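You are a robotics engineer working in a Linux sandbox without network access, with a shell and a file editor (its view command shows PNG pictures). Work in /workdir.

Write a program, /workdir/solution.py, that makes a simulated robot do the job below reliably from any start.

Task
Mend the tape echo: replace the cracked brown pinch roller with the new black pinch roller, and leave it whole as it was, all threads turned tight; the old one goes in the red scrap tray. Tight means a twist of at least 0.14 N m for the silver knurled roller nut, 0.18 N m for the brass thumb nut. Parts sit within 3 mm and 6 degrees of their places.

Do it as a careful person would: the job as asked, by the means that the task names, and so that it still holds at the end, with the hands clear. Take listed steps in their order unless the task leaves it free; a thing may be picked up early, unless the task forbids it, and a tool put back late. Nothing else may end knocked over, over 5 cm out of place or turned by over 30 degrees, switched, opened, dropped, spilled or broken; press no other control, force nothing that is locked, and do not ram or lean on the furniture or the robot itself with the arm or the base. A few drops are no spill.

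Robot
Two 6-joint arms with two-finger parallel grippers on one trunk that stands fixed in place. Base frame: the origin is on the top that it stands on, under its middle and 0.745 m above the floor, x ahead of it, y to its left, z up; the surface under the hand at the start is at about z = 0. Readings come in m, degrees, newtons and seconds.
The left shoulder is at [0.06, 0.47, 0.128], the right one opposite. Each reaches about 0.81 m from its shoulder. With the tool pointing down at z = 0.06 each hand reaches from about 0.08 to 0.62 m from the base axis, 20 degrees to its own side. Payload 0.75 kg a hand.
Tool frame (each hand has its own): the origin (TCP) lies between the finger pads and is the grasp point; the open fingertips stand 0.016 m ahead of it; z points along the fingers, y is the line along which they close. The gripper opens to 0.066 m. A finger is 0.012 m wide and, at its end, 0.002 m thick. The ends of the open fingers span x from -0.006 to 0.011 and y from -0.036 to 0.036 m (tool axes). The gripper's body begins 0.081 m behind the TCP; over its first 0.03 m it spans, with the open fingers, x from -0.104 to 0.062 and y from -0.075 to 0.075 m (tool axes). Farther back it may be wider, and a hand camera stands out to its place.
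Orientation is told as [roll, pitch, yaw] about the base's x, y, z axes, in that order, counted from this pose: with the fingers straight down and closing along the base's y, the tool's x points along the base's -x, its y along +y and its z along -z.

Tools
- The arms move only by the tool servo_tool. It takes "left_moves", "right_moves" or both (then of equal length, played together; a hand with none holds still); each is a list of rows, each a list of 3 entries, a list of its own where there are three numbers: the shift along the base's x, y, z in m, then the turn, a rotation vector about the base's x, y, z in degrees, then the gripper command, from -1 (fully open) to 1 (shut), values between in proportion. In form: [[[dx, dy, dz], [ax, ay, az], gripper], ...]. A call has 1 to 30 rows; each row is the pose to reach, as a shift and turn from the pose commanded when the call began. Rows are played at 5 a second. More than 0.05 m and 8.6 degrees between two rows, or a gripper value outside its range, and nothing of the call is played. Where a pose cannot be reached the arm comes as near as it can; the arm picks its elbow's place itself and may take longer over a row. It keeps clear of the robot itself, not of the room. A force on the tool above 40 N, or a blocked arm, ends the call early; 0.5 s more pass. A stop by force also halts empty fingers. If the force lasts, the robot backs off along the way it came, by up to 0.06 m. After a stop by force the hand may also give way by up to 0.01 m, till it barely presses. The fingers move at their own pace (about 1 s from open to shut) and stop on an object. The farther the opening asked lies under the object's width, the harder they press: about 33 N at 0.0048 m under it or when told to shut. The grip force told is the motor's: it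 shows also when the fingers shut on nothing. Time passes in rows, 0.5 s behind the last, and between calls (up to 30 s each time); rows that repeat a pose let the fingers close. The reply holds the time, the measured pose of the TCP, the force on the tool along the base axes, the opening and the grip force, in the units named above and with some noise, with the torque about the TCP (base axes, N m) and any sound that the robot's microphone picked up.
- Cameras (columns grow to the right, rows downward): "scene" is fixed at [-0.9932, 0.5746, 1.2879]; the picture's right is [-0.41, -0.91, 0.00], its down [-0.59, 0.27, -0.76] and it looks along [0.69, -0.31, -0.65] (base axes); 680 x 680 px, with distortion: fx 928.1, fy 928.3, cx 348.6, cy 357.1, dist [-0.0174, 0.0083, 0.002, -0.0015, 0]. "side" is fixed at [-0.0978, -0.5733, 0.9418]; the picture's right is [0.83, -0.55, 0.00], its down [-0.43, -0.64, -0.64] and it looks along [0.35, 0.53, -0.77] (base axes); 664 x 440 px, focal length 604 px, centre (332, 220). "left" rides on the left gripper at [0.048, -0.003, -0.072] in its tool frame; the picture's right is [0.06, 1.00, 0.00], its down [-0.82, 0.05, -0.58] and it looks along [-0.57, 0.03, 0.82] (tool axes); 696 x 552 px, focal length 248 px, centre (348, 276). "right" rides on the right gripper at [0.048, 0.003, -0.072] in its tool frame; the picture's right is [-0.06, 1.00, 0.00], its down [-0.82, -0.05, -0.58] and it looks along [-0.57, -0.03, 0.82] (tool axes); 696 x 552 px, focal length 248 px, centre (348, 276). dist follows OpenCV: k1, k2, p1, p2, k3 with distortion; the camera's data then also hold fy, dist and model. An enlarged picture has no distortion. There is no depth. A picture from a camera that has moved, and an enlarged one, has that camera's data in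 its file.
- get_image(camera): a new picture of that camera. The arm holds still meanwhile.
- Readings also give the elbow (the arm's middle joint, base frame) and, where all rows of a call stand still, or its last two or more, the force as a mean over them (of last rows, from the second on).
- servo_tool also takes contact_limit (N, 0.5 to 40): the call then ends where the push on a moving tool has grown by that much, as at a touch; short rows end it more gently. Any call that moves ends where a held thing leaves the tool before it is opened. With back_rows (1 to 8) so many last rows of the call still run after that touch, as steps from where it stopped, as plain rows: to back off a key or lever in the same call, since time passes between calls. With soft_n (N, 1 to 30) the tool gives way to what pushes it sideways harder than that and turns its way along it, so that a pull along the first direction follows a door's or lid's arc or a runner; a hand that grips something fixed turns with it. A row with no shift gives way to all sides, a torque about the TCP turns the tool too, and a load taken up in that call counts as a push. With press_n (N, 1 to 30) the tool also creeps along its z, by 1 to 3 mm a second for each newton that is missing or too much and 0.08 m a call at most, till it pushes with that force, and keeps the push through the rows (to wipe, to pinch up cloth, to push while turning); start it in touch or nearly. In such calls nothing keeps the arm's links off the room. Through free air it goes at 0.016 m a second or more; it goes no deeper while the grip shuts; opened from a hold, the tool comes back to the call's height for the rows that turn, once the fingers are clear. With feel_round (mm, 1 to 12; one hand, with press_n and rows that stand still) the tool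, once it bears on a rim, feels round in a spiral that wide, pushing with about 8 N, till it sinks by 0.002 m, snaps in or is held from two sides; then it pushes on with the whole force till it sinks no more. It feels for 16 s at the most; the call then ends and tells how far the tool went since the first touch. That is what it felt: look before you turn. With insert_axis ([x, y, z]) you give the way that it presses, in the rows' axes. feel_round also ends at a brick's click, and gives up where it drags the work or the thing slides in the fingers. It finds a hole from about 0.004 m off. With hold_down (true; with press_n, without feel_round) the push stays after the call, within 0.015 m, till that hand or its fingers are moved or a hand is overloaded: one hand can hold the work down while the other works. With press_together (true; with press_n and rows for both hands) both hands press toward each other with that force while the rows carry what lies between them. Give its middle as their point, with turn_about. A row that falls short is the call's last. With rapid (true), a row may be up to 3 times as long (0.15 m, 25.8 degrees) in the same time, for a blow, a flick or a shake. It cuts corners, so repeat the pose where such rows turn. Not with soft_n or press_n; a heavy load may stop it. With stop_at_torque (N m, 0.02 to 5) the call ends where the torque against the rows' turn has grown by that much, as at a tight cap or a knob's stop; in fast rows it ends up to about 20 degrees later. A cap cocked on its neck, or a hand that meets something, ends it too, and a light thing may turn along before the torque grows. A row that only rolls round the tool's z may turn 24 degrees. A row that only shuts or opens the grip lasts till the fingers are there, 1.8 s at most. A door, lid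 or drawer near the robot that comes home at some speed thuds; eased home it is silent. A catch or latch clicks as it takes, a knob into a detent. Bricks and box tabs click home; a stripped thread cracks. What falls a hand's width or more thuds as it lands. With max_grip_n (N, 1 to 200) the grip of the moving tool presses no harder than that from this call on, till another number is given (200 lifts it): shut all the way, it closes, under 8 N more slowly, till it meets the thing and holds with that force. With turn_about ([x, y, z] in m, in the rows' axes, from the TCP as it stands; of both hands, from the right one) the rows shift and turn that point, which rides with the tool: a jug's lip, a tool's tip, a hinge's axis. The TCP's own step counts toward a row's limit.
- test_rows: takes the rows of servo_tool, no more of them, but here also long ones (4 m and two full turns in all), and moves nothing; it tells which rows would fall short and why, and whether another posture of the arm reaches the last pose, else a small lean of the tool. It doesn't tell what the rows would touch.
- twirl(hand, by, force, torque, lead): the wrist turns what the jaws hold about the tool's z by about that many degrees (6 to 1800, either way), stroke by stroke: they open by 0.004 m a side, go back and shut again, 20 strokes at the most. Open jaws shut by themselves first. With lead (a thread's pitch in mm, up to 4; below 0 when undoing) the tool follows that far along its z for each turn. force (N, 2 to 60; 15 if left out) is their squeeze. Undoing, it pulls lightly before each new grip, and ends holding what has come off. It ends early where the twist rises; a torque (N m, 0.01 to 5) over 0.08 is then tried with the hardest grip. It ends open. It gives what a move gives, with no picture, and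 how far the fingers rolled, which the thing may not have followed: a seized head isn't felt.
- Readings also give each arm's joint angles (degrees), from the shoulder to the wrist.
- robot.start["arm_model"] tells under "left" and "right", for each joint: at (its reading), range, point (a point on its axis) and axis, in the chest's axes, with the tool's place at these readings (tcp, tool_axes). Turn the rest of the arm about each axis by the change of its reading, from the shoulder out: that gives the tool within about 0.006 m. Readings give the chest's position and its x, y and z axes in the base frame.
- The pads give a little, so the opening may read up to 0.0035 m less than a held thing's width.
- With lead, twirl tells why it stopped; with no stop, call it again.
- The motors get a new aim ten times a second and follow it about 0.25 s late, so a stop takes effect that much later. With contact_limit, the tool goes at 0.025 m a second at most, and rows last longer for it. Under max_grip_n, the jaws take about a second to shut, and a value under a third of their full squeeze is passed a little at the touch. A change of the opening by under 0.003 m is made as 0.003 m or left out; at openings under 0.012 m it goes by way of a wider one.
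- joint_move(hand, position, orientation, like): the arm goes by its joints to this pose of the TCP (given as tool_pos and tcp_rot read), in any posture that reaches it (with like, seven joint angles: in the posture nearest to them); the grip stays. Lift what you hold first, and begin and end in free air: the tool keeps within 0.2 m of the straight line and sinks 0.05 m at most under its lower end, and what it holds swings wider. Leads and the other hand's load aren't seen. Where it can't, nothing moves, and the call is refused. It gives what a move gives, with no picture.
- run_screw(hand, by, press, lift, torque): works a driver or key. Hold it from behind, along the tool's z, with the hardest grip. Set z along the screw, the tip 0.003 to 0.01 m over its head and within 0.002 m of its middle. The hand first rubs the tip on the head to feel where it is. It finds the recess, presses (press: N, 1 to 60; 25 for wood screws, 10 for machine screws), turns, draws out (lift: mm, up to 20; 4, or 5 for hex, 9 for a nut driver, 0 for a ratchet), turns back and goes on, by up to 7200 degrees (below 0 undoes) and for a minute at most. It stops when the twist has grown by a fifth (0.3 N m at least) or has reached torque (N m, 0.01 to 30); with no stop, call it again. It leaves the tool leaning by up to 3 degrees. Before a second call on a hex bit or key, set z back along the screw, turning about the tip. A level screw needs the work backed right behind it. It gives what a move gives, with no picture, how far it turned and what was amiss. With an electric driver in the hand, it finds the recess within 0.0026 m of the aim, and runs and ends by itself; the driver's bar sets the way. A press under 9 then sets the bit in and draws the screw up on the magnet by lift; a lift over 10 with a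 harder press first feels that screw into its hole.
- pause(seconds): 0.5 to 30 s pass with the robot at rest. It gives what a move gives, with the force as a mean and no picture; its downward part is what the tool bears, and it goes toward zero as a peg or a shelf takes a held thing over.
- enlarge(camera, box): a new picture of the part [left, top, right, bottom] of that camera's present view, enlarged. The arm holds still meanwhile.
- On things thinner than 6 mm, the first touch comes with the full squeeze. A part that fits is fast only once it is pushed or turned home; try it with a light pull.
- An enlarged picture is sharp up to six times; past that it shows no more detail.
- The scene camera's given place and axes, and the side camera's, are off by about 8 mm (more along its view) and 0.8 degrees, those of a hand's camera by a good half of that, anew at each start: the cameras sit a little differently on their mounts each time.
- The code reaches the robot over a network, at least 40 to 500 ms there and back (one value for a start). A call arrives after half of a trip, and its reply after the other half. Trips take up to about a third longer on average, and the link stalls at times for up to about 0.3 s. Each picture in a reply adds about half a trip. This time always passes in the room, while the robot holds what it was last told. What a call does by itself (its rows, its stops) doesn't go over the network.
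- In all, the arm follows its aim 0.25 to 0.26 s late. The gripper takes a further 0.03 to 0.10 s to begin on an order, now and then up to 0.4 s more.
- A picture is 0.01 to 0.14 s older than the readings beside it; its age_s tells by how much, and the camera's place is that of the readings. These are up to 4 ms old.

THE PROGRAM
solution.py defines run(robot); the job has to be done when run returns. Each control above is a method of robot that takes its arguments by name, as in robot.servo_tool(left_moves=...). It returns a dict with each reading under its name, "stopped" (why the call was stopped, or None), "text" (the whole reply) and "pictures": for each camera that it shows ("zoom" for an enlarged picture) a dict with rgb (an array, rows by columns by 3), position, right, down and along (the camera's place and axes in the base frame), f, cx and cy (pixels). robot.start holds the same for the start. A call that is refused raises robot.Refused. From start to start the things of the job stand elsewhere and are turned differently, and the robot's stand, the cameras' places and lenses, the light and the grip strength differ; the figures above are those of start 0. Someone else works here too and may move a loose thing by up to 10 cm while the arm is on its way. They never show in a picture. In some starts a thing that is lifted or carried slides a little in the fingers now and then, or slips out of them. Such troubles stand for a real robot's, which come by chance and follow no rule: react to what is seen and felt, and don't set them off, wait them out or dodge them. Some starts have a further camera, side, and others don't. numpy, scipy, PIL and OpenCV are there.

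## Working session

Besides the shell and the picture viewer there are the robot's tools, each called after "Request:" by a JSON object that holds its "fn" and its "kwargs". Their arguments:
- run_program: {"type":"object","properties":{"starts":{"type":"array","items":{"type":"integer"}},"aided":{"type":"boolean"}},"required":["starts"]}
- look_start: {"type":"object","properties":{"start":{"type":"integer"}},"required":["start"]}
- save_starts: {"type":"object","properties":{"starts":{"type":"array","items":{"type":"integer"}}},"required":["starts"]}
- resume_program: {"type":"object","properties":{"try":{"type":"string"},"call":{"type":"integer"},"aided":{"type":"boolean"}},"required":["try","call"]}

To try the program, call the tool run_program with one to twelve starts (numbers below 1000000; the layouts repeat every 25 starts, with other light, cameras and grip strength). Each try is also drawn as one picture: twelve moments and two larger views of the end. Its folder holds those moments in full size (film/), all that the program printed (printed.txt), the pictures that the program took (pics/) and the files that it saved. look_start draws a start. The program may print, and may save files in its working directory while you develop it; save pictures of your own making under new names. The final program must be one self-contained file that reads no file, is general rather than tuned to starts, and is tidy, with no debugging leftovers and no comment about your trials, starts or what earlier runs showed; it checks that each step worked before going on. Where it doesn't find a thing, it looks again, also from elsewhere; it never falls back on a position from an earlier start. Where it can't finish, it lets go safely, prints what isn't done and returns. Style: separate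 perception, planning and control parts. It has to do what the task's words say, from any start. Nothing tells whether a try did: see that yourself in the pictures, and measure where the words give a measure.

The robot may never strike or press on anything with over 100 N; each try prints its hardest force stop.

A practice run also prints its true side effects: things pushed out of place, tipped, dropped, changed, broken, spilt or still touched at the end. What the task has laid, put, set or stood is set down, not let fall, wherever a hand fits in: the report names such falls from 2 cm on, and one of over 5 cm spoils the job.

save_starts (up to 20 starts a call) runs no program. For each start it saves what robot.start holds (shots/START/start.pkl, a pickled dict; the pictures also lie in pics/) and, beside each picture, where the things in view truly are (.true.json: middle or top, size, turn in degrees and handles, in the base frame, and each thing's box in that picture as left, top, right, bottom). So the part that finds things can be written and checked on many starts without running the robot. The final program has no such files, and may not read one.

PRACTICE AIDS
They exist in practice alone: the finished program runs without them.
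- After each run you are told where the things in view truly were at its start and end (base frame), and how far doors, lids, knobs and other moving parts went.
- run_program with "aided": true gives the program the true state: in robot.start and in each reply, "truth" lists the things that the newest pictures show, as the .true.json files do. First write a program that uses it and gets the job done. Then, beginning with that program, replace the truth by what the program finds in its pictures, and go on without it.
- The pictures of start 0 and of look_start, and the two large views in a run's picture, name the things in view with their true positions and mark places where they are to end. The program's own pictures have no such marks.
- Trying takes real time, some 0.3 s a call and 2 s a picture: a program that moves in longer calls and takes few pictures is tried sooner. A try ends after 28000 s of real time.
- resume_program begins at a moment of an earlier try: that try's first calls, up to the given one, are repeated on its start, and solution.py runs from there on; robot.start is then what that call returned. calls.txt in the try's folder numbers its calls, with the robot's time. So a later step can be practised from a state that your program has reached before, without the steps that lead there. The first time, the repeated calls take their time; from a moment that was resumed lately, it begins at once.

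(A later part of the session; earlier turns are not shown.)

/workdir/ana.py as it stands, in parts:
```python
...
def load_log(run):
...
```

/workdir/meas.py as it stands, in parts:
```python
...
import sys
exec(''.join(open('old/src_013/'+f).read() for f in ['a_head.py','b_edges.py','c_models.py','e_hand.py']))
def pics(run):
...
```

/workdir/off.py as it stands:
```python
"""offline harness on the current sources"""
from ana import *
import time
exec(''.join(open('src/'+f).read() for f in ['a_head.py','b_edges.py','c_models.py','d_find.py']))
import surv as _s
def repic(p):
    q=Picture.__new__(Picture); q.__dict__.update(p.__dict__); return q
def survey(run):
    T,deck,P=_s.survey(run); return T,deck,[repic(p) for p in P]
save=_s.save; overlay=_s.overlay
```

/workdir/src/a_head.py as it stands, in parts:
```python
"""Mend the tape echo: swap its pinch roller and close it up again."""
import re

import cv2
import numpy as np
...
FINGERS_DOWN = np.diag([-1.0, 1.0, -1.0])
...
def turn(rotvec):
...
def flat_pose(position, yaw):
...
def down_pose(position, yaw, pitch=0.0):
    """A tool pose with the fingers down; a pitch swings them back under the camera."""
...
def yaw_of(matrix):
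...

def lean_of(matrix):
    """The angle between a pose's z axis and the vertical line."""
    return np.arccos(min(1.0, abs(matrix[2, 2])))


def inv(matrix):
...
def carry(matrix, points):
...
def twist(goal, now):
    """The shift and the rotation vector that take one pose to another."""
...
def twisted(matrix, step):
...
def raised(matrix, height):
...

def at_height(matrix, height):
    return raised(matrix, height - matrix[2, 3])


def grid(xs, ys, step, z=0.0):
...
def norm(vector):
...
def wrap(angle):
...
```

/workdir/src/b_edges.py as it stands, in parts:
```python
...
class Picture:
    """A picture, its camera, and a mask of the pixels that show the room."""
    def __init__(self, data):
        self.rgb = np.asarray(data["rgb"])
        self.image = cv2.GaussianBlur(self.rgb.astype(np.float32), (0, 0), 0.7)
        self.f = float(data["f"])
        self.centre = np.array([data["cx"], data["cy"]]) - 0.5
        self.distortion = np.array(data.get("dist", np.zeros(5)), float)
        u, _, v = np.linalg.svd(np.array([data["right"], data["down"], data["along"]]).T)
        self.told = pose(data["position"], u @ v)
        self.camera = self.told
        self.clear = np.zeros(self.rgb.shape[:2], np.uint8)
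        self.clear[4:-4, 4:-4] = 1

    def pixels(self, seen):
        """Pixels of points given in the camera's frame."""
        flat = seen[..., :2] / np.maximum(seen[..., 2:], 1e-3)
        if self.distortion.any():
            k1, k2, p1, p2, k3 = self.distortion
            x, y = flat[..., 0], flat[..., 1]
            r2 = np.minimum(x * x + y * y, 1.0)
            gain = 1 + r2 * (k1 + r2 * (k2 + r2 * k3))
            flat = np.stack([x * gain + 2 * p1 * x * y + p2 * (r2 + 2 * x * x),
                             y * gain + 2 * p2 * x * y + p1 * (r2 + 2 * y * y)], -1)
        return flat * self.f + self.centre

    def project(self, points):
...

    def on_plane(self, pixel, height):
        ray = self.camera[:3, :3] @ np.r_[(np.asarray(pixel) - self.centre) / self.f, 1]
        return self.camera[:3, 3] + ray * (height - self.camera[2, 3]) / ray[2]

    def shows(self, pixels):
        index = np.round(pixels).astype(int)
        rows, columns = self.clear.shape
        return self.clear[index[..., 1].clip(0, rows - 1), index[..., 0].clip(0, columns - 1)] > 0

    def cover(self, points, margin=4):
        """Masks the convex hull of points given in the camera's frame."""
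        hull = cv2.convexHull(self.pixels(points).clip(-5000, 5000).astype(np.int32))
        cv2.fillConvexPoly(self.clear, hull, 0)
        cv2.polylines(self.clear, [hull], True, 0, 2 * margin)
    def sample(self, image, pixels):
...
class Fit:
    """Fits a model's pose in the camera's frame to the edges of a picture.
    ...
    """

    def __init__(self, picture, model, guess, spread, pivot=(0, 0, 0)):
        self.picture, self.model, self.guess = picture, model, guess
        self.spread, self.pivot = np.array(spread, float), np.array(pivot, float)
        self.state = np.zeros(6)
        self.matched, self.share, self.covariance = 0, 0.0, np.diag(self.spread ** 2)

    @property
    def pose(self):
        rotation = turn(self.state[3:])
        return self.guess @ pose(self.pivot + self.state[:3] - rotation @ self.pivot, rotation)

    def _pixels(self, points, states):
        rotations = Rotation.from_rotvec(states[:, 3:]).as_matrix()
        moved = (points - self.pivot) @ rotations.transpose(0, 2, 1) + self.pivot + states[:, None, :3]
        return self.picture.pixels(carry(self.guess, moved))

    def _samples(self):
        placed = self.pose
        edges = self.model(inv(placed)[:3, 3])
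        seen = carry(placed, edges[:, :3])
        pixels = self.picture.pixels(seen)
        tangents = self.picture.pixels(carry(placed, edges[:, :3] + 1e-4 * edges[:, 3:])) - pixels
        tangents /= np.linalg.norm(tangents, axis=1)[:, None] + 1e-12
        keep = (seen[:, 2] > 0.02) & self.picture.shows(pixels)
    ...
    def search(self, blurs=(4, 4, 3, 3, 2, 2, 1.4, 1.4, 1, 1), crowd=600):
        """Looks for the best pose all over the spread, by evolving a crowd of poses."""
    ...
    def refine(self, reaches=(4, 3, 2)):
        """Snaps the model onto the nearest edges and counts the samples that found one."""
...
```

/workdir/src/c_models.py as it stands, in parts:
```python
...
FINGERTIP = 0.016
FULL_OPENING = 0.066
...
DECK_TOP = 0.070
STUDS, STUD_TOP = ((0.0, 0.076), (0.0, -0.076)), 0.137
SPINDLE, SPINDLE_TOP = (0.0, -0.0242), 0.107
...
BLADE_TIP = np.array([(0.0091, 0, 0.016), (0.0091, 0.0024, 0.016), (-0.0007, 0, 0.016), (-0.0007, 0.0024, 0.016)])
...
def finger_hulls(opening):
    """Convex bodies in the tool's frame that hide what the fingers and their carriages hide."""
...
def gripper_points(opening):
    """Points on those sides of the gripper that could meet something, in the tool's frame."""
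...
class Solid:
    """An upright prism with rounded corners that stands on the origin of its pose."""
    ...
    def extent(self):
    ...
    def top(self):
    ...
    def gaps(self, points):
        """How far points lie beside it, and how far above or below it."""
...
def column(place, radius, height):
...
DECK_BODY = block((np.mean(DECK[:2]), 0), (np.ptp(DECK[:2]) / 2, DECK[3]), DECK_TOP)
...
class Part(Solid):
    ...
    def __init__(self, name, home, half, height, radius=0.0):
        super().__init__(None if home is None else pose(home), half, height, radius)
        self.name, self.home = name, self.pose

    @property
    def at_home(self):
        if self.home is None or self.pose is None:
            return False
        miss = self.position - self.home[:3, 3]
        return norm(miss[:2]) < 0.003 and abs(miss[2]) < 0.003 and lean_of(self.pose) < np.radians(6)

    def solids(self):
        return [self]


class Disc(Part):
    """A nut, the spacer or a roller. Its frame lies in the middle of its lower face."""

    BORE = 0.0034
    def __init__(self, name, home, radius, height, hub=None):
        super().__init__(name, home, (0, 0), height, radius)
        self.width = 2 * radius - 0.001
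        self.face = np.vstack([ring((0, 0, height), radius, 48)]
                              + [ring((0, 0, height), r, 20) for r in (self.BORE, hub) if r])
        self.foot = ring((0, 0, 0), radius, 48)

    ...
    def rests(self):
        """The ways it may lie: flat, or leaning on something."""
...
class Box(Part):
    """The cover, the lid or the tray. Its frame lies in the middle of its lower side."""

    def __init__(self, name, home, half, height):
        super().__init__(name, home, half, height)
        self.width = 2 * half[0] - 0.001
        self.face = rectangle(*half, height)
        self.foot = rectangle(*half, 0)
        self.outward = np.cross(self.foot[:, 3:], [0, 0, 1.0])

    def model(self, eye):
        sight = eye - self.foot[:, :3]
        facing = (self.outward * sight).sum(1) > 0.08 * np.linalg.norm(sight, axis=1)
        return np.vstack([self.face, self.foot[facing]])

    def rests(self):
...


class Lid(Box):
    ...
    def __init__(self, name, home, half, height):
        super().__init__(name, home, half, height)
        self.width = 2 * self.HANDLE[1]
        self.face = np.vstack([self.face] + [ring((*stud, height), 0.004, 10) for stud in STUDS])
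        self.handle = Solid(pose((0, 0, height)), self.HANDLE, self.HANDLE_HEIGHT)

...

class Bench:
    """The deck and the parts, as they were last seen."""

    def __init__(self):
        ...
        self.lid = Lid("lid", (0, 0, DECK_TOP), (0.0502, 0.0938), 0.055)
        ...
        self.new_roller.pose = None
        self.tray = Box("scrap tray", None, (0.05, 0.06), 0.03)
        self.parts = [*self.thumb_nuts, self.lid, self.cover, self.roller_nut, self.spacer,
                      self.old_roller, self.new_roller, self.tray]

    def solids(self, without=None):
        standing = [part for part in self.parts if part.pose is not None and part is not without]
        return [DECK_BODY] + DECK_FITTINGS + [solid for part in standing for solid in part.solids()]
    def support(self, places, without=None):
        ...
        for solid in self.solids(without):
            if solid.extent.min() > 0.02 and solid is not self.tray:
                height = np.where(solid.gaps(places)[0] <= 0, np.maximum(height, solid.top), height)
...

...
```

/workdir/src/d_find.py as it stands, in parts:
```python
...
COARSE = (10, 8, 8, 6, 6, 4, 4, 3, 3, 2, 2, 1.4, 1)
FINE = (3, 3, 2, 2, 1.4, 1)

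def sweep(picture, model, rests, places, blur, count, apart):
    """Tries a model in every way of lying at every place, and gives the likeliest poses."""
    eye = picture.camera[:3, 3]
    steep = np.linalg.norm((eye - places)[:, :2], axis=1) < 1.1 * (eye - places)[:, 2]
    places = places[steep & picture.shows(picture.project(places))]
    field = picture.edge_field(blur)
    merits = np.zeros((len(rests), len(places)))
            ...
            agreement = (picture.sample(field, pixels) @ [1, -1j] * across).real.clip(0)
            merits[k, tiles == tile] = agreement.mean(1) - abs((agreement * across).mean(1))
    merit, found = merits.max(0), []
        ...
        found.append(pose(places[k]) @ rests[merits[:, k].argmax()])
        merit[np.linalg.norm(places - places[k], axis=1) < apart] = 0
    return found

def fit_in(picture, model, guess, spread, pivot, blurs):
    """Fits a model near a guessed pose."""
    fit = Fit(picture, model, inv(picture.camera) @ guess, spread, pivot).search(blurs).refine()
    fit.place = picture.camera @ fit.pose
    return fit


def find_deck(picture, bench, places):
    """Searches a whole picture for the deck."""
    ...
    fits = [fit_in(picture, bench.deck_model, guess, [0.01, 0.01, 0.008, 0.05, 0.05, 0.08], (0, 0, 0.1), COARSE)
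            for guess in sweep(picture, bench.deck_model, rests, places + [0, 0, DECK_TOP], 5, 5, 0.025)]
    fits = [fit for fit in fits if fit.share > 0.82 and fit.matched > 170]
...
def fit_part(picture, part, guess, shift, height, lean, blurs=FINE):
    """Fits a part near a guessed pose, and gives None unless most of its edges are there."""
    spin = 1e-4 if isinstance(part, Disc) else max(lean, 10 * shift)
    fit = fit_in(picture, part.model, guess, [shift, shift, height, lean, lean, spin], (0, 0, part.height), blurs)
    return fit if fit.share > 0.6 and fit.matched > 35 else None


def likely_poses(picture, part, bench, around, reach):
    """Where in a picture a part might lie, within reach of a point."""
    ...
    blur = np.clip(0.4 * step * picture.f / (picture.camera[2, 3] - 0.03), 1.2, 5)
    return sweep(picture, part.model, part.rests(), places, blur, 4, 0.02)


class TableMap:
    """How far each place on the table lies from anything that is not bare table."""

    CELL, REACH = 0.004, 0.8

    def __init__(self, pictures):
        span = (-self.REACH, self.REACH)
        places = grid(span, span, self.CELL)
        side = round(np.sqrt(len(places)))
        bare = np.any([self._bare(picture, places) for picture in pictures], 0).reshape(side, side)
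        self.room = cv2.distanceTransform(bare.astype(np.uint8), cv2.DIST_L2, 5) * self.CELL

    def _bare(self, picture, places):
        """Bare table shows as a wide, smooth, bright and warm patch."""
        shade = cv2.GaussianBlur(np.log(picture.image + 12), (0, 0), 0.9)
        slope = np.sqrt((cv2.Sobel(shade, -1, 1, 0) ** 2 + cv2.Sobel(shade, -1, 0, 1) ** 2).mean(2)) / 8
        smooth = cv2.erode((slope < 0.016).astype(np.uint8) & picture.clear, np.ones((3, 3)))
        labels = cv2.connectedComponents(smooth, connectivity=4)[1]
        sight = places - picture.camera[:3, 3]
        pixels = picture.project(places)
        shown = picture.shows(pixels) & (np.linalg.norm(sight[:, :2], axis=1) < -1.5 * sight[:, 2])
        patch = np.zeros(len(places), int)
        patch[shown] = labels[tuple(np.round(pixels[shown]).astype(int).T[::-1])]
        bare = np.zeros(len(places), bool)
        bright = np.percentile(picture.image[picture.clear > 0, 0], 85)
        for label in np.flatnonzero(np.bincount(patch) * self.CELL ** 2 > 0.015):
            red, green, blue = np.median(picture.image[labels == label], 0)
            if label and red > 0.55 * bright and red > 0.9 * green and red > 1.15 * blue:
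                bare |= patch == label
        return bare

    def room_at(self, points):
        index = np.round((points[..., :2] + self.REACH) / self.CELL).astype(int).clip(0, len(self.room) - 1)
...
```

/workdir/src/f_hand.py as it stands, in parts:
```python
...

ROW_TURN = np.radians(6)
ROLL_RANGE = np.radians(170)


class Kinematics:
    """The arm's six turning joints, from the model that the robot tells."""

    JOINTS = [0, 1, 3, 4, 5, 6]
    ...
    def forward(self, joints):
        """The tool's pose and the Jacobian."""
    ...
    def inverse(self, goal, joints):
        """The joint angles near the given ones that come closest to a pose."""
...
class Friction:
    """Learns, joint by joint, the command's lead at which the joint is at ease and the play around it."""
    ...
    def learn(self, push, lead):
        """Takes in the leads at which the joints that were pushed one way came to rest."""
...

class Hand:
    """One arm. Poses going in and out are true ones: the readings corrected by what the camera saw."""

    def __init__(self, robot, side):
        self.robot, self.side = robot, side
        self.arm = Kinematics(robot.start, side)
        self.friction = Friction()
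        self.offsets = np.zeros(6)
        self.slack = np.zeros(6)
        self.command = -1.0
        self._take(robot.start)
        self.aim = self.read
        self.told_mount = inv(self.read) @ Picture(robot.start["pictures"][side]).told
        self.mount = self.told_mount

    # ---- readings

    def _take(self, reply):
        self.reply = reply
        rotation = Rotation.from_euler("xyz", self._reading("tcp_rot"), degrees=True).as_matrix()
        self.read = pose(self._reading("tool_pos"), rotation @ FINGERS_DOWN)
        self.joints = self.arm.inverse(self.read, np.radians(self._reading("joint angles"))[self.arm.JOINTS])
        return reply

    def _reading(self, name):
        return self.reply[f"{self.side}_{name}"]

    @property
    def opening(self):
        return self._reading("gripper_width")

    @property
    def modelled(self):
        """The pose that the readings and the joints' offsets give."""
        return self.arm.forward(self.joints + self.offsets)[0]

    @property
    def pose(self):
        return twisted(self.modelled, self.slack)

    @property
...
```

View /tmp/m.png

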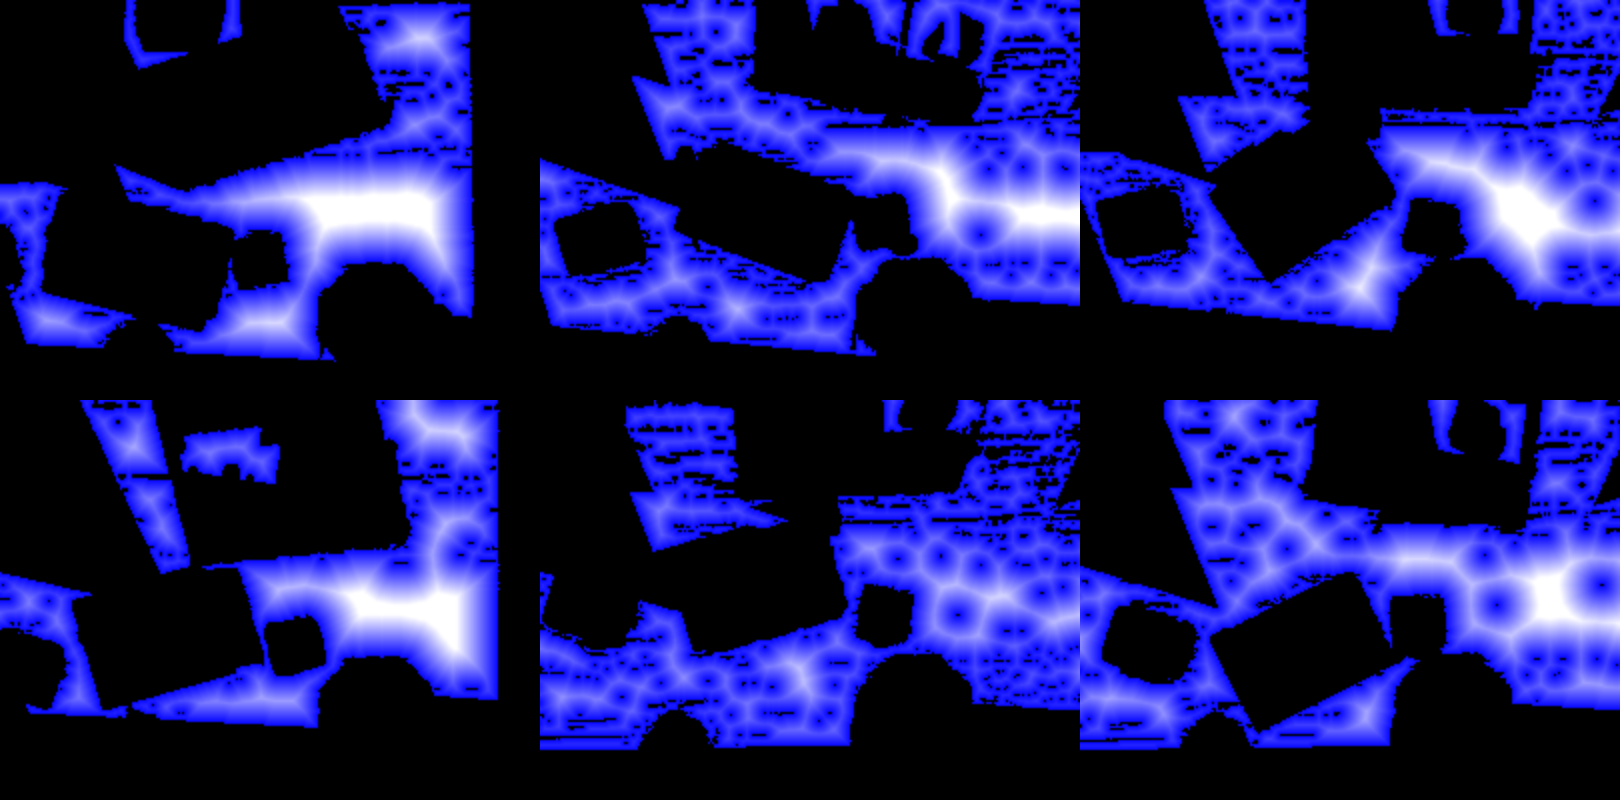

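```bash
cd /workdir && python3 - <<'E'
s=open('src/d_find.py').read()
s=s.replace('''    places = places[steep & picture.shows(picture.project(places))]
''','''    places = places[steep & (abs(picture.project(places) - picture.centre) < picture.centre).all(1)]
''')
a=s.index('class TableMap')
s=s[:a]+'''class TableMap:
    """How far each place on the table lies from anything that is not bare table."""

    CELL, REACH = 0.004, 0.8

    def __init__(self, pictures):
        span = (-self.REACH, self.REACH)
        places = grid(span, span, self.CELL)
        side = round(np.sqrt(len(places)))
        bare = np.any([self._bare(picture, places) for picture in pictures], 0).reshape(side, side)
        self.room = cv2.distanceTransform(bare.astype(np.uint8), cv2.DIST_L2, 5) * self.CELL

    @staticmethod
    def _bare(picture, places):
        """Bare table is the widest warm and bright patch that has no edges but those of its grain."""
        shade = cv2.GaussianBlur(np.log(picture.image + 20), (0, 0), 1.0)
        slope = np.sqrt((cv2.Sobel(shade, -1, 1, 0) ** 2 + cv2.Sobel(shade, -1, 0, 1) ** 2).mean(2)) / 8
        red, green, blue = picture.image.transpose(2, 0, 1)
        warm = (red > 0.35 * np.percentile(red[picture.clear > 0], 85)) & (red > 0.9 * green) & (red > 1.1 * blue)
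        smooth = cv2.erode(((slope < 0.016) & warm) * picture.clear, np.ones((3, 3)))
        labels, stats = cv2.connectedComponentsWithStats(smooth, connectivity=4)[1:3]
        areas = np.r_[0, stats[1:, cv2.CC_STAT_AREA]]
        patch = (areas[labels] > max(0.4 * areas.max(), 1)).astype(np.uint8)
        patch = cv2.morphologyEx(patch, cv2.MORPH_CLOSE, np.ones((13, 13))) * (slope < 0.04) * picture.clear
        sight = places - picture.camera[:3, 3]
        steep = np.linalg.norm(sight[:, :2], axis=1) < -1.5 * sight[:, 2]
        return steep & picture.shows(picture.project(places), patch)

    def room_at(self, points):
        index = np.round((points[..., :2] + self.REACH) / self.CELL).astype(int).clip(0, len(self.room) - 1)
        return self.room[index[..., 0], index[..., 1]]
'''
s=s.replace('''    fit = fit_in(picture, part.model, guess, [shift, shift, height, lean, lean, spin], (0, 0, part.height), blurs)
    return fit if fit.share > 0.6 and fit.matched > 35 else None''','''    fit = fit_in(picture, part.model, guess, [shift, shift, height, lean, lean, spin], (0, 0, part.height), blurs)
    found = fit.share > 0.6 and fit.matched > 35 and abs(fit.state[2]) < 0.003 + 4 * height
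    return fit if found and part.has_colour(picture.colour_at(carry(fit.place, part.face[:, :3] * 0.7))) else None''')
open('src/d_find.py','w').write(s)
b=open('src/b_edges.py').read()
b=b.replace('''    def on_plane(self, pixel, height):
        ray = self.camera[:3, :3] @ np.r_[(np.asarray(pixel) - self.centre) / self.f, 1]
        return self.camera[:3, 3] + ray * (height - self.camera[2, 3]) / ray[2]

    def shows(self, pixels):
        index = np.round(pixels).astype(int)
        rows, columns = self.clear.shape
        return self.clear[index[..., 1].clip(0, rows - 1), index[..., 0].clip(0, columns - 1)] > 0

    def cover(self, points, margin=4):
        """Masks the convex hull of points given in the camera's frame."""
        hull = cv2.convexHull(self.pixels(points).clip(-5000, 5000).astype(np.int32))
''','''    def shows(self, pixels, mask=None):
        mask = self.clear if mask is None else mask
        index = np.round(pixels).astype(int)
        return mask[index[..., 1].clip(0, mask.shape[0] - 1), index[..., 0].clip(0, mask.shape[1] - 1)] > 0

    def colour_at(self, points):
        pixels = self.project(points)
        colours = self.sample(self.image, pixels[None])[0]
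        return np.median(colours[self.shows(pixels)] if self.shows(pixels).any() else colours, 0)

    def cover(self, points, margin=4):
        """Masks the convex hull of some points."""
        hull = cv2.convexHull(self.project(points).clip(-20000, 20000).astype(np.int32))
''')
a=b.index('        if self.distortion.any()'); c=b.index('        return flat * self.f')
b=b[:a]+b[c:]
b=b.replace('''        self.distortion = np.array(data.get("dist", np.zeros(5)), float)
''','').replace('''        flat = seen[..., :2] / np.maximum(seen[..., 2:], 1e-3)
        return flat * self.f + self.centre''','''        return seen[..., :2] / np.maximum(seen[..., 2:], 1e-3) * self.f + self.centre''')
b=b.replace('''        self.matched, self.share, self.covariance = 0, 0.0, np.diag(self.spread ** 2)
''','''        self.matched, self.share, self.covariance = 0, 0.0, np.diag(self.spread ** 2)
''').replace('''    @property
    def pose(self):
        rotation = turn(self.state[3:])
        return self.guess @ pose(self.pivot + self.state[:3] - rotation @ self.pivot, rotation)
''','''    @property
    def pose(self):
        rotation = turn(self.state[3:])
        return self.guess @ pose(self.pivot + self.state[:3] - rotation @ self.pivot, rotation)

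    @property
    def place(self):
        """The model's pose in the frame in which the camera is given."""
        return self.picture.camera @ self.pose
''')
open('src/b_edges.py','w').write(b)
s=open('src/d_find.py').read()
s=s.replace('''    fit = Fit(picture, model, inv(picture.camera) @ guess, spread, pivot).search(blurs).refine()
    fit.place = picture.camera @ fit.pose
    return fit
''','''    return Fit(picture, model, inv(picture.camera) @ guess, spread, pivot).search(blurs).refine()
''')
open('src/d_find.py','w').write(s)
c=open('src/c_models.py').read()
c=c.replace('''    def solids(self):
        return [self]

''','''    def solids(self):
        return [self]

    def has_colour(self, colour):
        return True

''',1)
c=c.replace('''class Bench:''','''class Tray(Box):
    """A red box that is open at the top."""

    FLOOR = 0.004

    def solids(self):
        x, y = self.half - 0.002
        walls = [((side * x, 0), (0.002, y)) for side in (1, -1)] + [((0, side * y), (x, 0.002)) for side in (1, -1)]
        return [Solid(self.pose @ pose((*place, 0)), half, self.height) for place, half in walls]

    def has_colour(self, colour):
        return colour[0] > 1.7 * max(colour[1:])


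class Bench:''').replace('self.tray = Box(','self.tray = Tray(').replace(' > 0.02 and solid is not self.tray:',' > 0.02:').replace('"""The cover, the lid or the tray. Its frame','"""A part with square corners. Its frame')
open('src/c_models.py','w').write(c)
E
python3 - <<'E'
from off import *
ims=[]
for s in (0,3,4,9,14,18):
    T,deck,P=survey(f'runs/013_start{s}'); B=Bench()
    r=[]
    for k in (2,6,7):
        p=P[k]; c=p.camera; p.camera=p.raw; f=find_deck(p,B,grid((.1,.5),(-.45,.25),.012)); r.append(f and (round(np.degrees(twist(f.place,deck)[5])),f.matched,round(f.share,2))); p.camera=c
    M=TableMap([P[k] for k in (2,8,9)])
    im=(M.room[::-1,::-1]*3000).clip(0,255).astype(np.uint8); im=np.dstack([im,im,(M.room[::-1,::-1]>0)*np.uint8(255)])[30:230,130:400]; ims.append(im)
    p=P[-2]; p.camera=inv(deck)@p.camera; tr=carry(inv(deck),T['red scrap tray']['centre'])
    G=likely_poses(p,B.tray,B,tr,.25); F=[fit_part(p,B.tray,g,.008,.008,.05,COARSE[3:]) for g in G]
    print(s,r,'tray',[f and ((1e3*(f.place[:3,3]-tr*[1,1,0])).round().tolist(),round(f.share,2),p.colour_at(carry(f.place,B.tray.face[:,:3]*.7)).round().tolist()) for f in F[:3]])
save('/tmp/m.png',np.vstack([np.hstack(ims[:3]),np.hstack(ims[3:])]))
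E
```

```text
0 [(-1, 277, 0.92), (-1, 190, 0.92), None] tray [([-10.0, -3.0, -2.0], 0.93, [164.0, 59.0, 53.0]), ([-10.0, -3.0, -1.0], 0.93, [164.0, 59.0, 53.0]), ([-10.0, -3.0, -2.0], 0.93, [165.0, 59.0, 53.0])]
3 [(2, 246, 0.99), (2, 226, 0.99), (2, 317, 0.99)] tray [([20.0, -33.0, -6.0], 0.87, [202.0, 89.0, 84.0]), None, ([9.0, -36.0, 2.0], 0.76, [212.0, 85.0, 78.0])]
4 [(1, 254, 0.98), (1, 197, 0.9), (1, 340, 0.99)] tray [([-8.0, 4.0, -14.0], 0.93, [161.0, 71.0, 69.0]), ([-12.0, 15.0, -3.0], 0.65, [166.0, 67.0, 64.0]), None]
9 [(-1, 264, 0.99), (0, 206, 0.9), (-1, 187, 0.89)] tray [([-15.0, 3.0, -5.0], 0.91, [142.0, 44.0, 40.0]), ([-16.0, 9.0, 26.0], 0.9, [147.0, 44.0, 40.0]), ([-16.0, 9.0, 26.0], 0.92, [147.0, 44.0, 40.0])]
14 [None, (-3, 208, 0.99), (-3, 285, 0.99)] tray [None, None, None]
18 [(-2, 279, 1.0), (-2, 268, 0.99), None] tray [([5.0, -6.0, -13.0], 0.9, [155.0, 73.0, 70.0]), ([5.0, -6.0, -13.0], 0.89, [155.0, 73.0, 70.0]), None]
```

View /tmp/m.png

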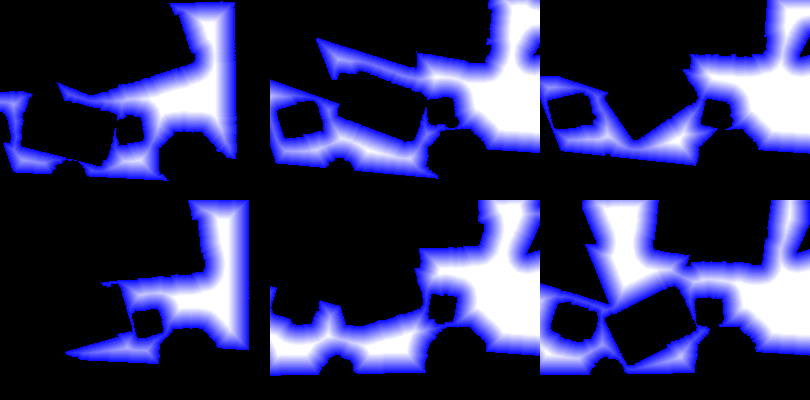

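```bash
cd /workdir && python3 - <<'E'
s=open('src/d_find.py').read()
s=s.replace('def sweep(picture, model, rests, places, blur, count, apart):\n    """Tries a model in every way of lying at every place, and gives the likeliest poses."""',
'def sweep(picture, model, rests, places, blur, count, is_round=False):\n    """Tries a model in every way of lying at every place, and gives the likeliest poses.\n\n    A round thing has edges in all directions, so edges that all run one way count against it.\n    """')
s=s.replace('agreement.mean(1) - abs((agreement * across).mean(1))','agreement.mean(1) - is_round * abs((agreement * across).mean(1))')
s=s.replace('axis=1) < apart] = 0','axis=1) < 0.022] = 0').replace(', 5, 5, 0.025)]',', 5, 6)]').replace('blur, 4, 0.02)','blur, 4, isinstance(part, Disc))')
open('src/d_find.py','w').write(s)
c=open('src/c_models.py').read()
c=c.replace('''        return colour[0] > 1.7 * max(colour[1:])''','''        red, green, blue = colour
        return red > 1.3 * green and red - green > 2.5 * (green - blue)''')
open('src/c_models.py','w').write(c)
E
python3 - <<'E'
from off import *
for s in (0,3,4,9,14,18):
    T,deck,P=survey(f'runs/013_start{s}'); B=Bench()
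    r=[]
    for k in (2,6,7):
        p=P[k]; c=p.camera; p.camera=p.raw; f=find_deck(p,B,grid((.1,.5),(-.45,.25),.012)); r.append(f and (round(np.degrees(twist(f.place,deck)[5])),f.matched,round(f.share,2))); p.camera=c
    p=P[-2]; p.camera=inv(deck)@p.camera; tr=carry(inv(deck),T['red scrap tray']['centre'])
    G=likely_poses(p,B.tray,B,tr,.25); F=[fit_part(p,B.tray,g,.008,.008,.05,COARSE[3:]) for g in G]
    print(s,r,'tray',[f and ((1e3*(f.place[:3,3]-tr*[1,1,0])).round().tolist(),round(f.share,2),p.colour_at(carry(f.place,B.tray.face[:,:3]*.7)).round().tolist()) for f in F[:1]])
st=load_log('runs/013_start0')[0][3]; print(np.array(st['arm_model']['right']['point']).round(4), np.array(st['arm_model']['right']['range']), st['arm_model']['right']['tcp'])
E
```

```text
0 [(-1, 276, 0.91), (-1, 190, 0.92), None] tray [([-10.0, -3.0, -2.0], 0.93, [165.0, 59.0, 53.0])]
3 [(2, 246, 0.99), (2, 226, 0.99), (2, 317, 0.99)] tray [([20.0, -33.0, -6.0], 0.87, [202.0, 89.0, 84.0])]
4 [(1, 254, 0.98), (1, 198, 0.91), (1, 340, 0.99)] tray [([-8.0, 4.0, -14.0], 0.93, [161.0, 71.0, 69.0])]
9 [(-1, 264, 0.99), (0, 206, 0.9), (-1, 186, 0.89)] tray [([-15.0, 3.0, -5.0], 0.91, [142.0, 44.0, 40.0])]
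14 [(-3, 228, 1.0), None, (-3, 285, 0.99)] tray [([26.0, 12.0, -25.0], 0.98, [153.0, 92.0, 92.0])]
18 [(-2, 279, 1.0), (-2, 268, 0.99), (-2, 232, 0.98)] tray [([5.0, -6.0, -13.0], 0.9, [155.0, 73.0, 70.0])]
[[ 0.06   -0.47   -0.048 ]
 [ 0.06   -0.47    0.    ]
 [ 0.06   -0.47    0.    ]
 [ 0.1693 -0.2673  0.2013]
 [ 0.248  -0.1213  0.313 ]
 [ 0.2874 -0.0482  0.3689]
 [ 0.2895 -0.0442  0.2642]] [[-175.  175.]
 [-104.   70.]
 [   0.    0.]
 [   2.  178.]
 [-175.  175.]
 [-105.  126.]
 [-175.  175.]] [0.2915, -0.0406, 0.1693]
```

```bash
cd /workdir/src && python3 - <<'E'
a=open('a_head.py').read()
a=a.replace('''def at_height(''','''def backed(tool, distance):
    """A tool pose drawn back along the fingers."""
    return tool @ pose((0, 0, -distance))


def at_height(''')
a=a.replace('''def lean_of(matrix):''','''def levelled(matrix):
    return flat_pose(matrix[:3, 3], yaw_of(matrix))


def lean_of(matrix):''').replace('import re\n','import re\nfrom functools import partial\n')
open('a_head.py','w').write(a)

s=open('f_hand.py').read()
s=s[:s.index('class Hand:')]
s=s.replace('''ROW_TURN = np.radians(6)
ROLL_RANGE = np.radians(170)
''','''ROW_TURN = np.radians(6)
ROLL_RANGE = np.radians(170)


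class Setback(Exception):
    """Something went wrong that a new attempt may mend."""
''')
s+='''class Hand:
    """One arm. Its poses are true ones in the deck's frame: the readings corrected by what its camera saw."""

    def __init__(self, robot, side):
        self.robot, self.side = robot, side
        self.arm = Kinematics(robot.start, side)
        self.friction = Friction()
        self.offsets = np.zeros(6)      # true joint angles less their readings
        self.frame = np.eye(4)          # takes the robot's base frame to the deck's
        self.command = -1.0
        self.load, self.held = None, np.eye(4)
        self._take(robot.start)
        self.aim, self.adrift = self.read, True
        self.told_mount = inv(self.read) @ Picture(robot.start["pictures"][side]).told
        self.mount = self.told_mount

    # ---- readings

    def _take(self, reply):
        self.reply = reply
        rotation = Rotation.from_euler("xyz", self._reading("tcp_rot"), degrees=True).as_matrix()
        self.read = pose(self._reading("tool_pos"), rotation @ FINGERS_DOWN)
        self.joints = self.arm.inverse(self.read, np.radians(self._reading("joint angles"))[self.arm.JOINTS])
        return reply

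    def _reading(self, name):
        return self.reply[f"{self.side}_{name}"]

    @property
    def opening(self):
        return self._reading("gripper_width")

    @property
    def modelled(self):
        """The pose in the base frame that the readings and the joints' offsets give."""
        return self.arm.forward(self.joints + self.offsets)[0]

    @property
    def pose(self):
        return self.frame @ self.modelled

    @property
    def position(self):
        return self.pose[:3, 3]

    @property
    def shoulder(self):
        return carry(self.frame, self.arm.shoulder)

    @property
    def lead(self):
        """How far each joint's command lies ahead of the joint."""
        return self.arm.inverse(self.aim, self.joints) - self.joints

    # ---- reach

    def _joints_for(self, goal, near):
        return self.arm.inverse(inv(self.frame) @ goal, near + self.offsets) - self.offsets

    def bearing(self, place):
        return np.arctan2(*(place[:2] - self.shoulder[:2])[::-1])

    def roll_at(self, goal):
        """About the angle of the wrist's last joint at a pose."""
        return wrap(self.bearing(goal[:3, 3]) - yaw_of(goal))

    def reaches(self, goal):
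        bearing = wrap(self.bearing(goal[:3, 3]) - yaw_of(self.frame))
        joints = self._joints_for(goal, np.array([bearing, 0, 1.4, 0, 1.5, self.roll_at(goal)]))
        miss = twist(goal, self.frame @ self.arm.forward(joints + self.offsets)[0])
        inside = (joints > self.arm.limits[:, 0] + 0.03) & (joints < self.arm.limits[:, 1] - 0.03)
        return (norm(miss[:3]) < 0.001 and norm(miss[3:]) < 0.01 and inside.all()
                and joints[2] > np.radians(17) and abs(wrap(joints[5])) <= ROLL_RANGE)

    def eased(self, goal):
        """A pose in free air, with the fingers swung outward as far as the arm's reach demands."""
        bearing = self.bearing(goal[:3, 3])
        for angle in np.radians(np.arange(0, 46, 3)):
            leaning = twisted(goal, np.r_[0, 0, 0, angle * np.sin(bearing), -angle * np.cos(bearing), 0])
            if self.reaches(leaning):
                return leaning
        return goal

    def error(self, goal):
        """The twist to a goal, its shift taken at the fingertips."""
        return twist(backed(goal, -FINGERTIP), backed(self.pose, -FINGERTIP))

    def miss(self, goal):
        """The distance to a goal, with height and turns counting for less than sideways shifts."""
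        return norm(self.error(goal) * [1, 1, 0.4, 0.02, 0.02, 0.04])

    # ---- pictures

    def look(self, masked=True):
        picture = Picture(self.robot.get_image(camera=self.side)["pictures"][self.side])
        self.read = picture.told @ inv(self.told_mount)
        self.joints = self.arm.inverse(self.read, self.joints)
        return self._placed(picture, masked)

    def enlarge(self, picture, point, times):
        """An enlarged picture of what the newest picture shows around a point."""
        size = np.array(picture.clear.shape[::-1])
        corner = np.clip(picture.project(point) - size / times / 2, 0, size - size / times)
        box = [int(edge) for edge in np.r_[corner, corner + size / times]]
        return self._placed(Picture(self.robot.enlarge(camera=self.side, box=box)["pictures"]["zoom"]), True)

    def _placed(self, picture, masked):
        picture.camera = self.pose @ self.mount @ inv(self.read @ self.told_mount) @ picture.told
        for hull in finger_hulls(self.opening) if masked else ():
            picture.cover(carry(self.pose, hull))
        return picture

    # ---- motions

    def play(self, steps, **options):
        """Plays rows, given as twists from the commanded pose, and keeps track of that pose."""
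        rows = [[step[:3].tolist(), np.degrees(step[3:]).tolist(), self.command] for step in steps]
        before = self.joints[5]
        stop = self._take(self.robot.servo_tool(**{f"{self.side}_moves": rows}, **options))["stopped"]
        if not stop:
            self.aim = twisted(self.aim, steps[-1])
        elif "stop_at_torque" in options:
            self.aim = twisted(self.aim, steps[-1] * abs(self.joints[5] - before) / norm(steps[-1][3:]))
        else:
            self.aim, self.adrift = self.read, True
        if self.load and self.opening < self.load.width - 0.005:
            lost = self.unload()
            lost.forget()
            raise Setback(f"the {lost.name} slipped out of the fingers")
        if stop and "stop_at_torque" not in options:
            raise Setback(stop)
        return stop

    def anchor(self):
        """Makes the commanded pose known again, by commanding one outright. For free air only."""
        easy = self.arm.forward(self.joints + self.friction.lead())[0]
        angles = np.round(Rotation.from_matrix(easy[:3, :3] @ FINGERS_DOWN).as_euler("xyz", degrees=True), 1)
        position = np.round(easy[:3, 3], 4)
        self._take(self.robot.joint_move(hand=self.side, position=position.tolist(), orientation=angles.tolist(),
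                                         like=self._reading("joint angles")))
        self.aim = pose(position, Rotation.from_euler("xyz", angles, degrees=True).as_matrix() @ FINGERS_DOWN)
        self.adrift = False

    def move(self, *goals, speed=0.035, relax=True):
        """Goes along straight legs, by so many metres a row, leading each joint through its friction."""
        path, here = [self.joints], self.pose
        for goal in goals:
            if len(path) > 1:
                path.append(path[-1])
            path += self._leg(here, goal, path[-1], speed)
            here = goal
        self._follow(path, relax)

    def _leg(self, start, goal, joints, speed):
        """The joint angles along a straight leg, with the wrist rolling the way that its range allows."""
        leg, marks = twist(goal, start), [joints]
        count = int(np.ceil(max(norm(leg[:3]) / speed, norm(leg[3:]) / ROW_TURN, 1e-6)))
        for k in range(1, count + 1):
            marks.append(self._joints_for(twisted(start, leg * k / count), marks[-1]))
        marks = np.array(marks)
        detour = np.clip(wrap(marks[-1, 5]), -ROLL_RANGE, ROLL_RANGE) - marks[-1, 5]
        marks[:, 5] += np.linspace(0, detour, count + 1)
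        rows = max(count, int(np.ceil((2 * np.pi - norm(leg[3:])) / ROW_TURN))) if abs(detour) > np.pi else count
        at = np.linspace(0, count, rows + 1)[1:]
        return list(np.stack([np.interp(at, np.arange(count + 1), joint) for joint in marks.T], 1))

    def _follow(self, path, relax=True):
        steps = np.diff(path, axis=0)
        pushes = np.sign(steps) * (abs(steps) > np.radians(0.03))
        aims = [joints + self.friction.lead(push) for joints, push in zip(path[1:], pushes)]
        peak = aims[-1]
        aims += [peak] * 2 + [path[-1] + self.friction.lead()] * relax
        while aims:
            steps, here = [], self.aim
            for aim in (self.arm.forward(joints)[0] for joints in aims[:13 if len(aims) > 26 else 26]):
                gap = twist(aim, here)
                count = int(np.ceil(max(norm(gap[:3]) / 0.049, norm(gap[3:]) / np.radians(8.4), 1e-6)))
                steps += [twist(twisted(here, gap * k / count), self.aim) for k in range(1, count + 1)]
                here = aim
                aims.pop(0)
                if len(steps) >= 26:
                    break
            self.play(steps)
        self.friction.forget(min(0.6, abs(path[-1] - path[0]).max()))
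        if norm(self._reading("ft_force")) < 10 and (abs(path[-1] - self.joints) < self.friction.USUAL + 0.005).all():
            self.friction.learn(pushes[-1], peak - self.joints)

    def settle(self, goal, tolerance=0.0004, tries=5):
        """Nudges the tool to the goal; the last millimetre is left to the wrist, which has little friction."""
        for _ in range(tries):
            error = (self.error(goal).reshape(2, 3) @ self.frame[:3, :3]).ravel()
            if norm(error[:3]) > 0.004 or norm(error[3:]) > np.radians(0.9):
                self.move(goal, speed=0.012)
            elif norm(error[:2]) > tolerance or abs(error[2]) > 2.5 * tolerance:
                jacobian = self.arm.forward(self.joints + self.offsets)[1]
                rows, used = ([0, 1, 2], [1, 3, 4]) if abs(error[2]) > 2 * tolerance else ([0, 1], [3, 4])
                step = np.zeros(6)
                step[used] = np.linalg.lstsq(jacobian[np.ix_(rows, used)], error[rows], rcond=0.1)[0]
                self._follow([self.joints, self.joints + 0.85 * step])
            else:
                break

    def advance(self, shift, step=0.005, overshoot=0.0):
        """Goes by a shift in steps so short that the soft arm presses only lightly on what it meets.

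        Gives the distance that was left when it was held up.
        """
        start, length = self.pose, norm(shift)
        way, done, stalls = np.asarray(shift) / length, 0.0, 0
        while done < length - 0.0007 and stalls < 2:
            wanted = min(done + step, length + overshoot)
            self.move(twisted(start, np.r_[way * wanted, 0, 0, 0]), speed=0.004)
            before, done = done, (self.position - start[:3, 3]) @ way
            stalls = stalls + 1 if done - before < 0.25 * (wanted - before) else 0
        return length - done

    def roll(self, to, rate=23.5, wait=0, lift=0.0, **options):
        """Turns the wrist's last joint, and nothing else, to an angle in degrees."""
        by = np.radians(to) - self.joints[5] - self.lead[5]
        axis = self.aim[:3, 2] * np.sign(self.arm.forward(self.joints)[1][3:, 5] @ self.aim[:3, 2])
        count = max(1, int(np.ceil(abs(by) / np.radians(rate))))
        steps = [np.r_[0, 0, lift, axis * by] * k / count for k in range(1, count + 1)]
        return self.play([np.zeros(6)] * wait + steps, **options)

    # ---- the fingers

    def open_to(self, opening):
        """Sets the opening that the fingers take with the next motion."""
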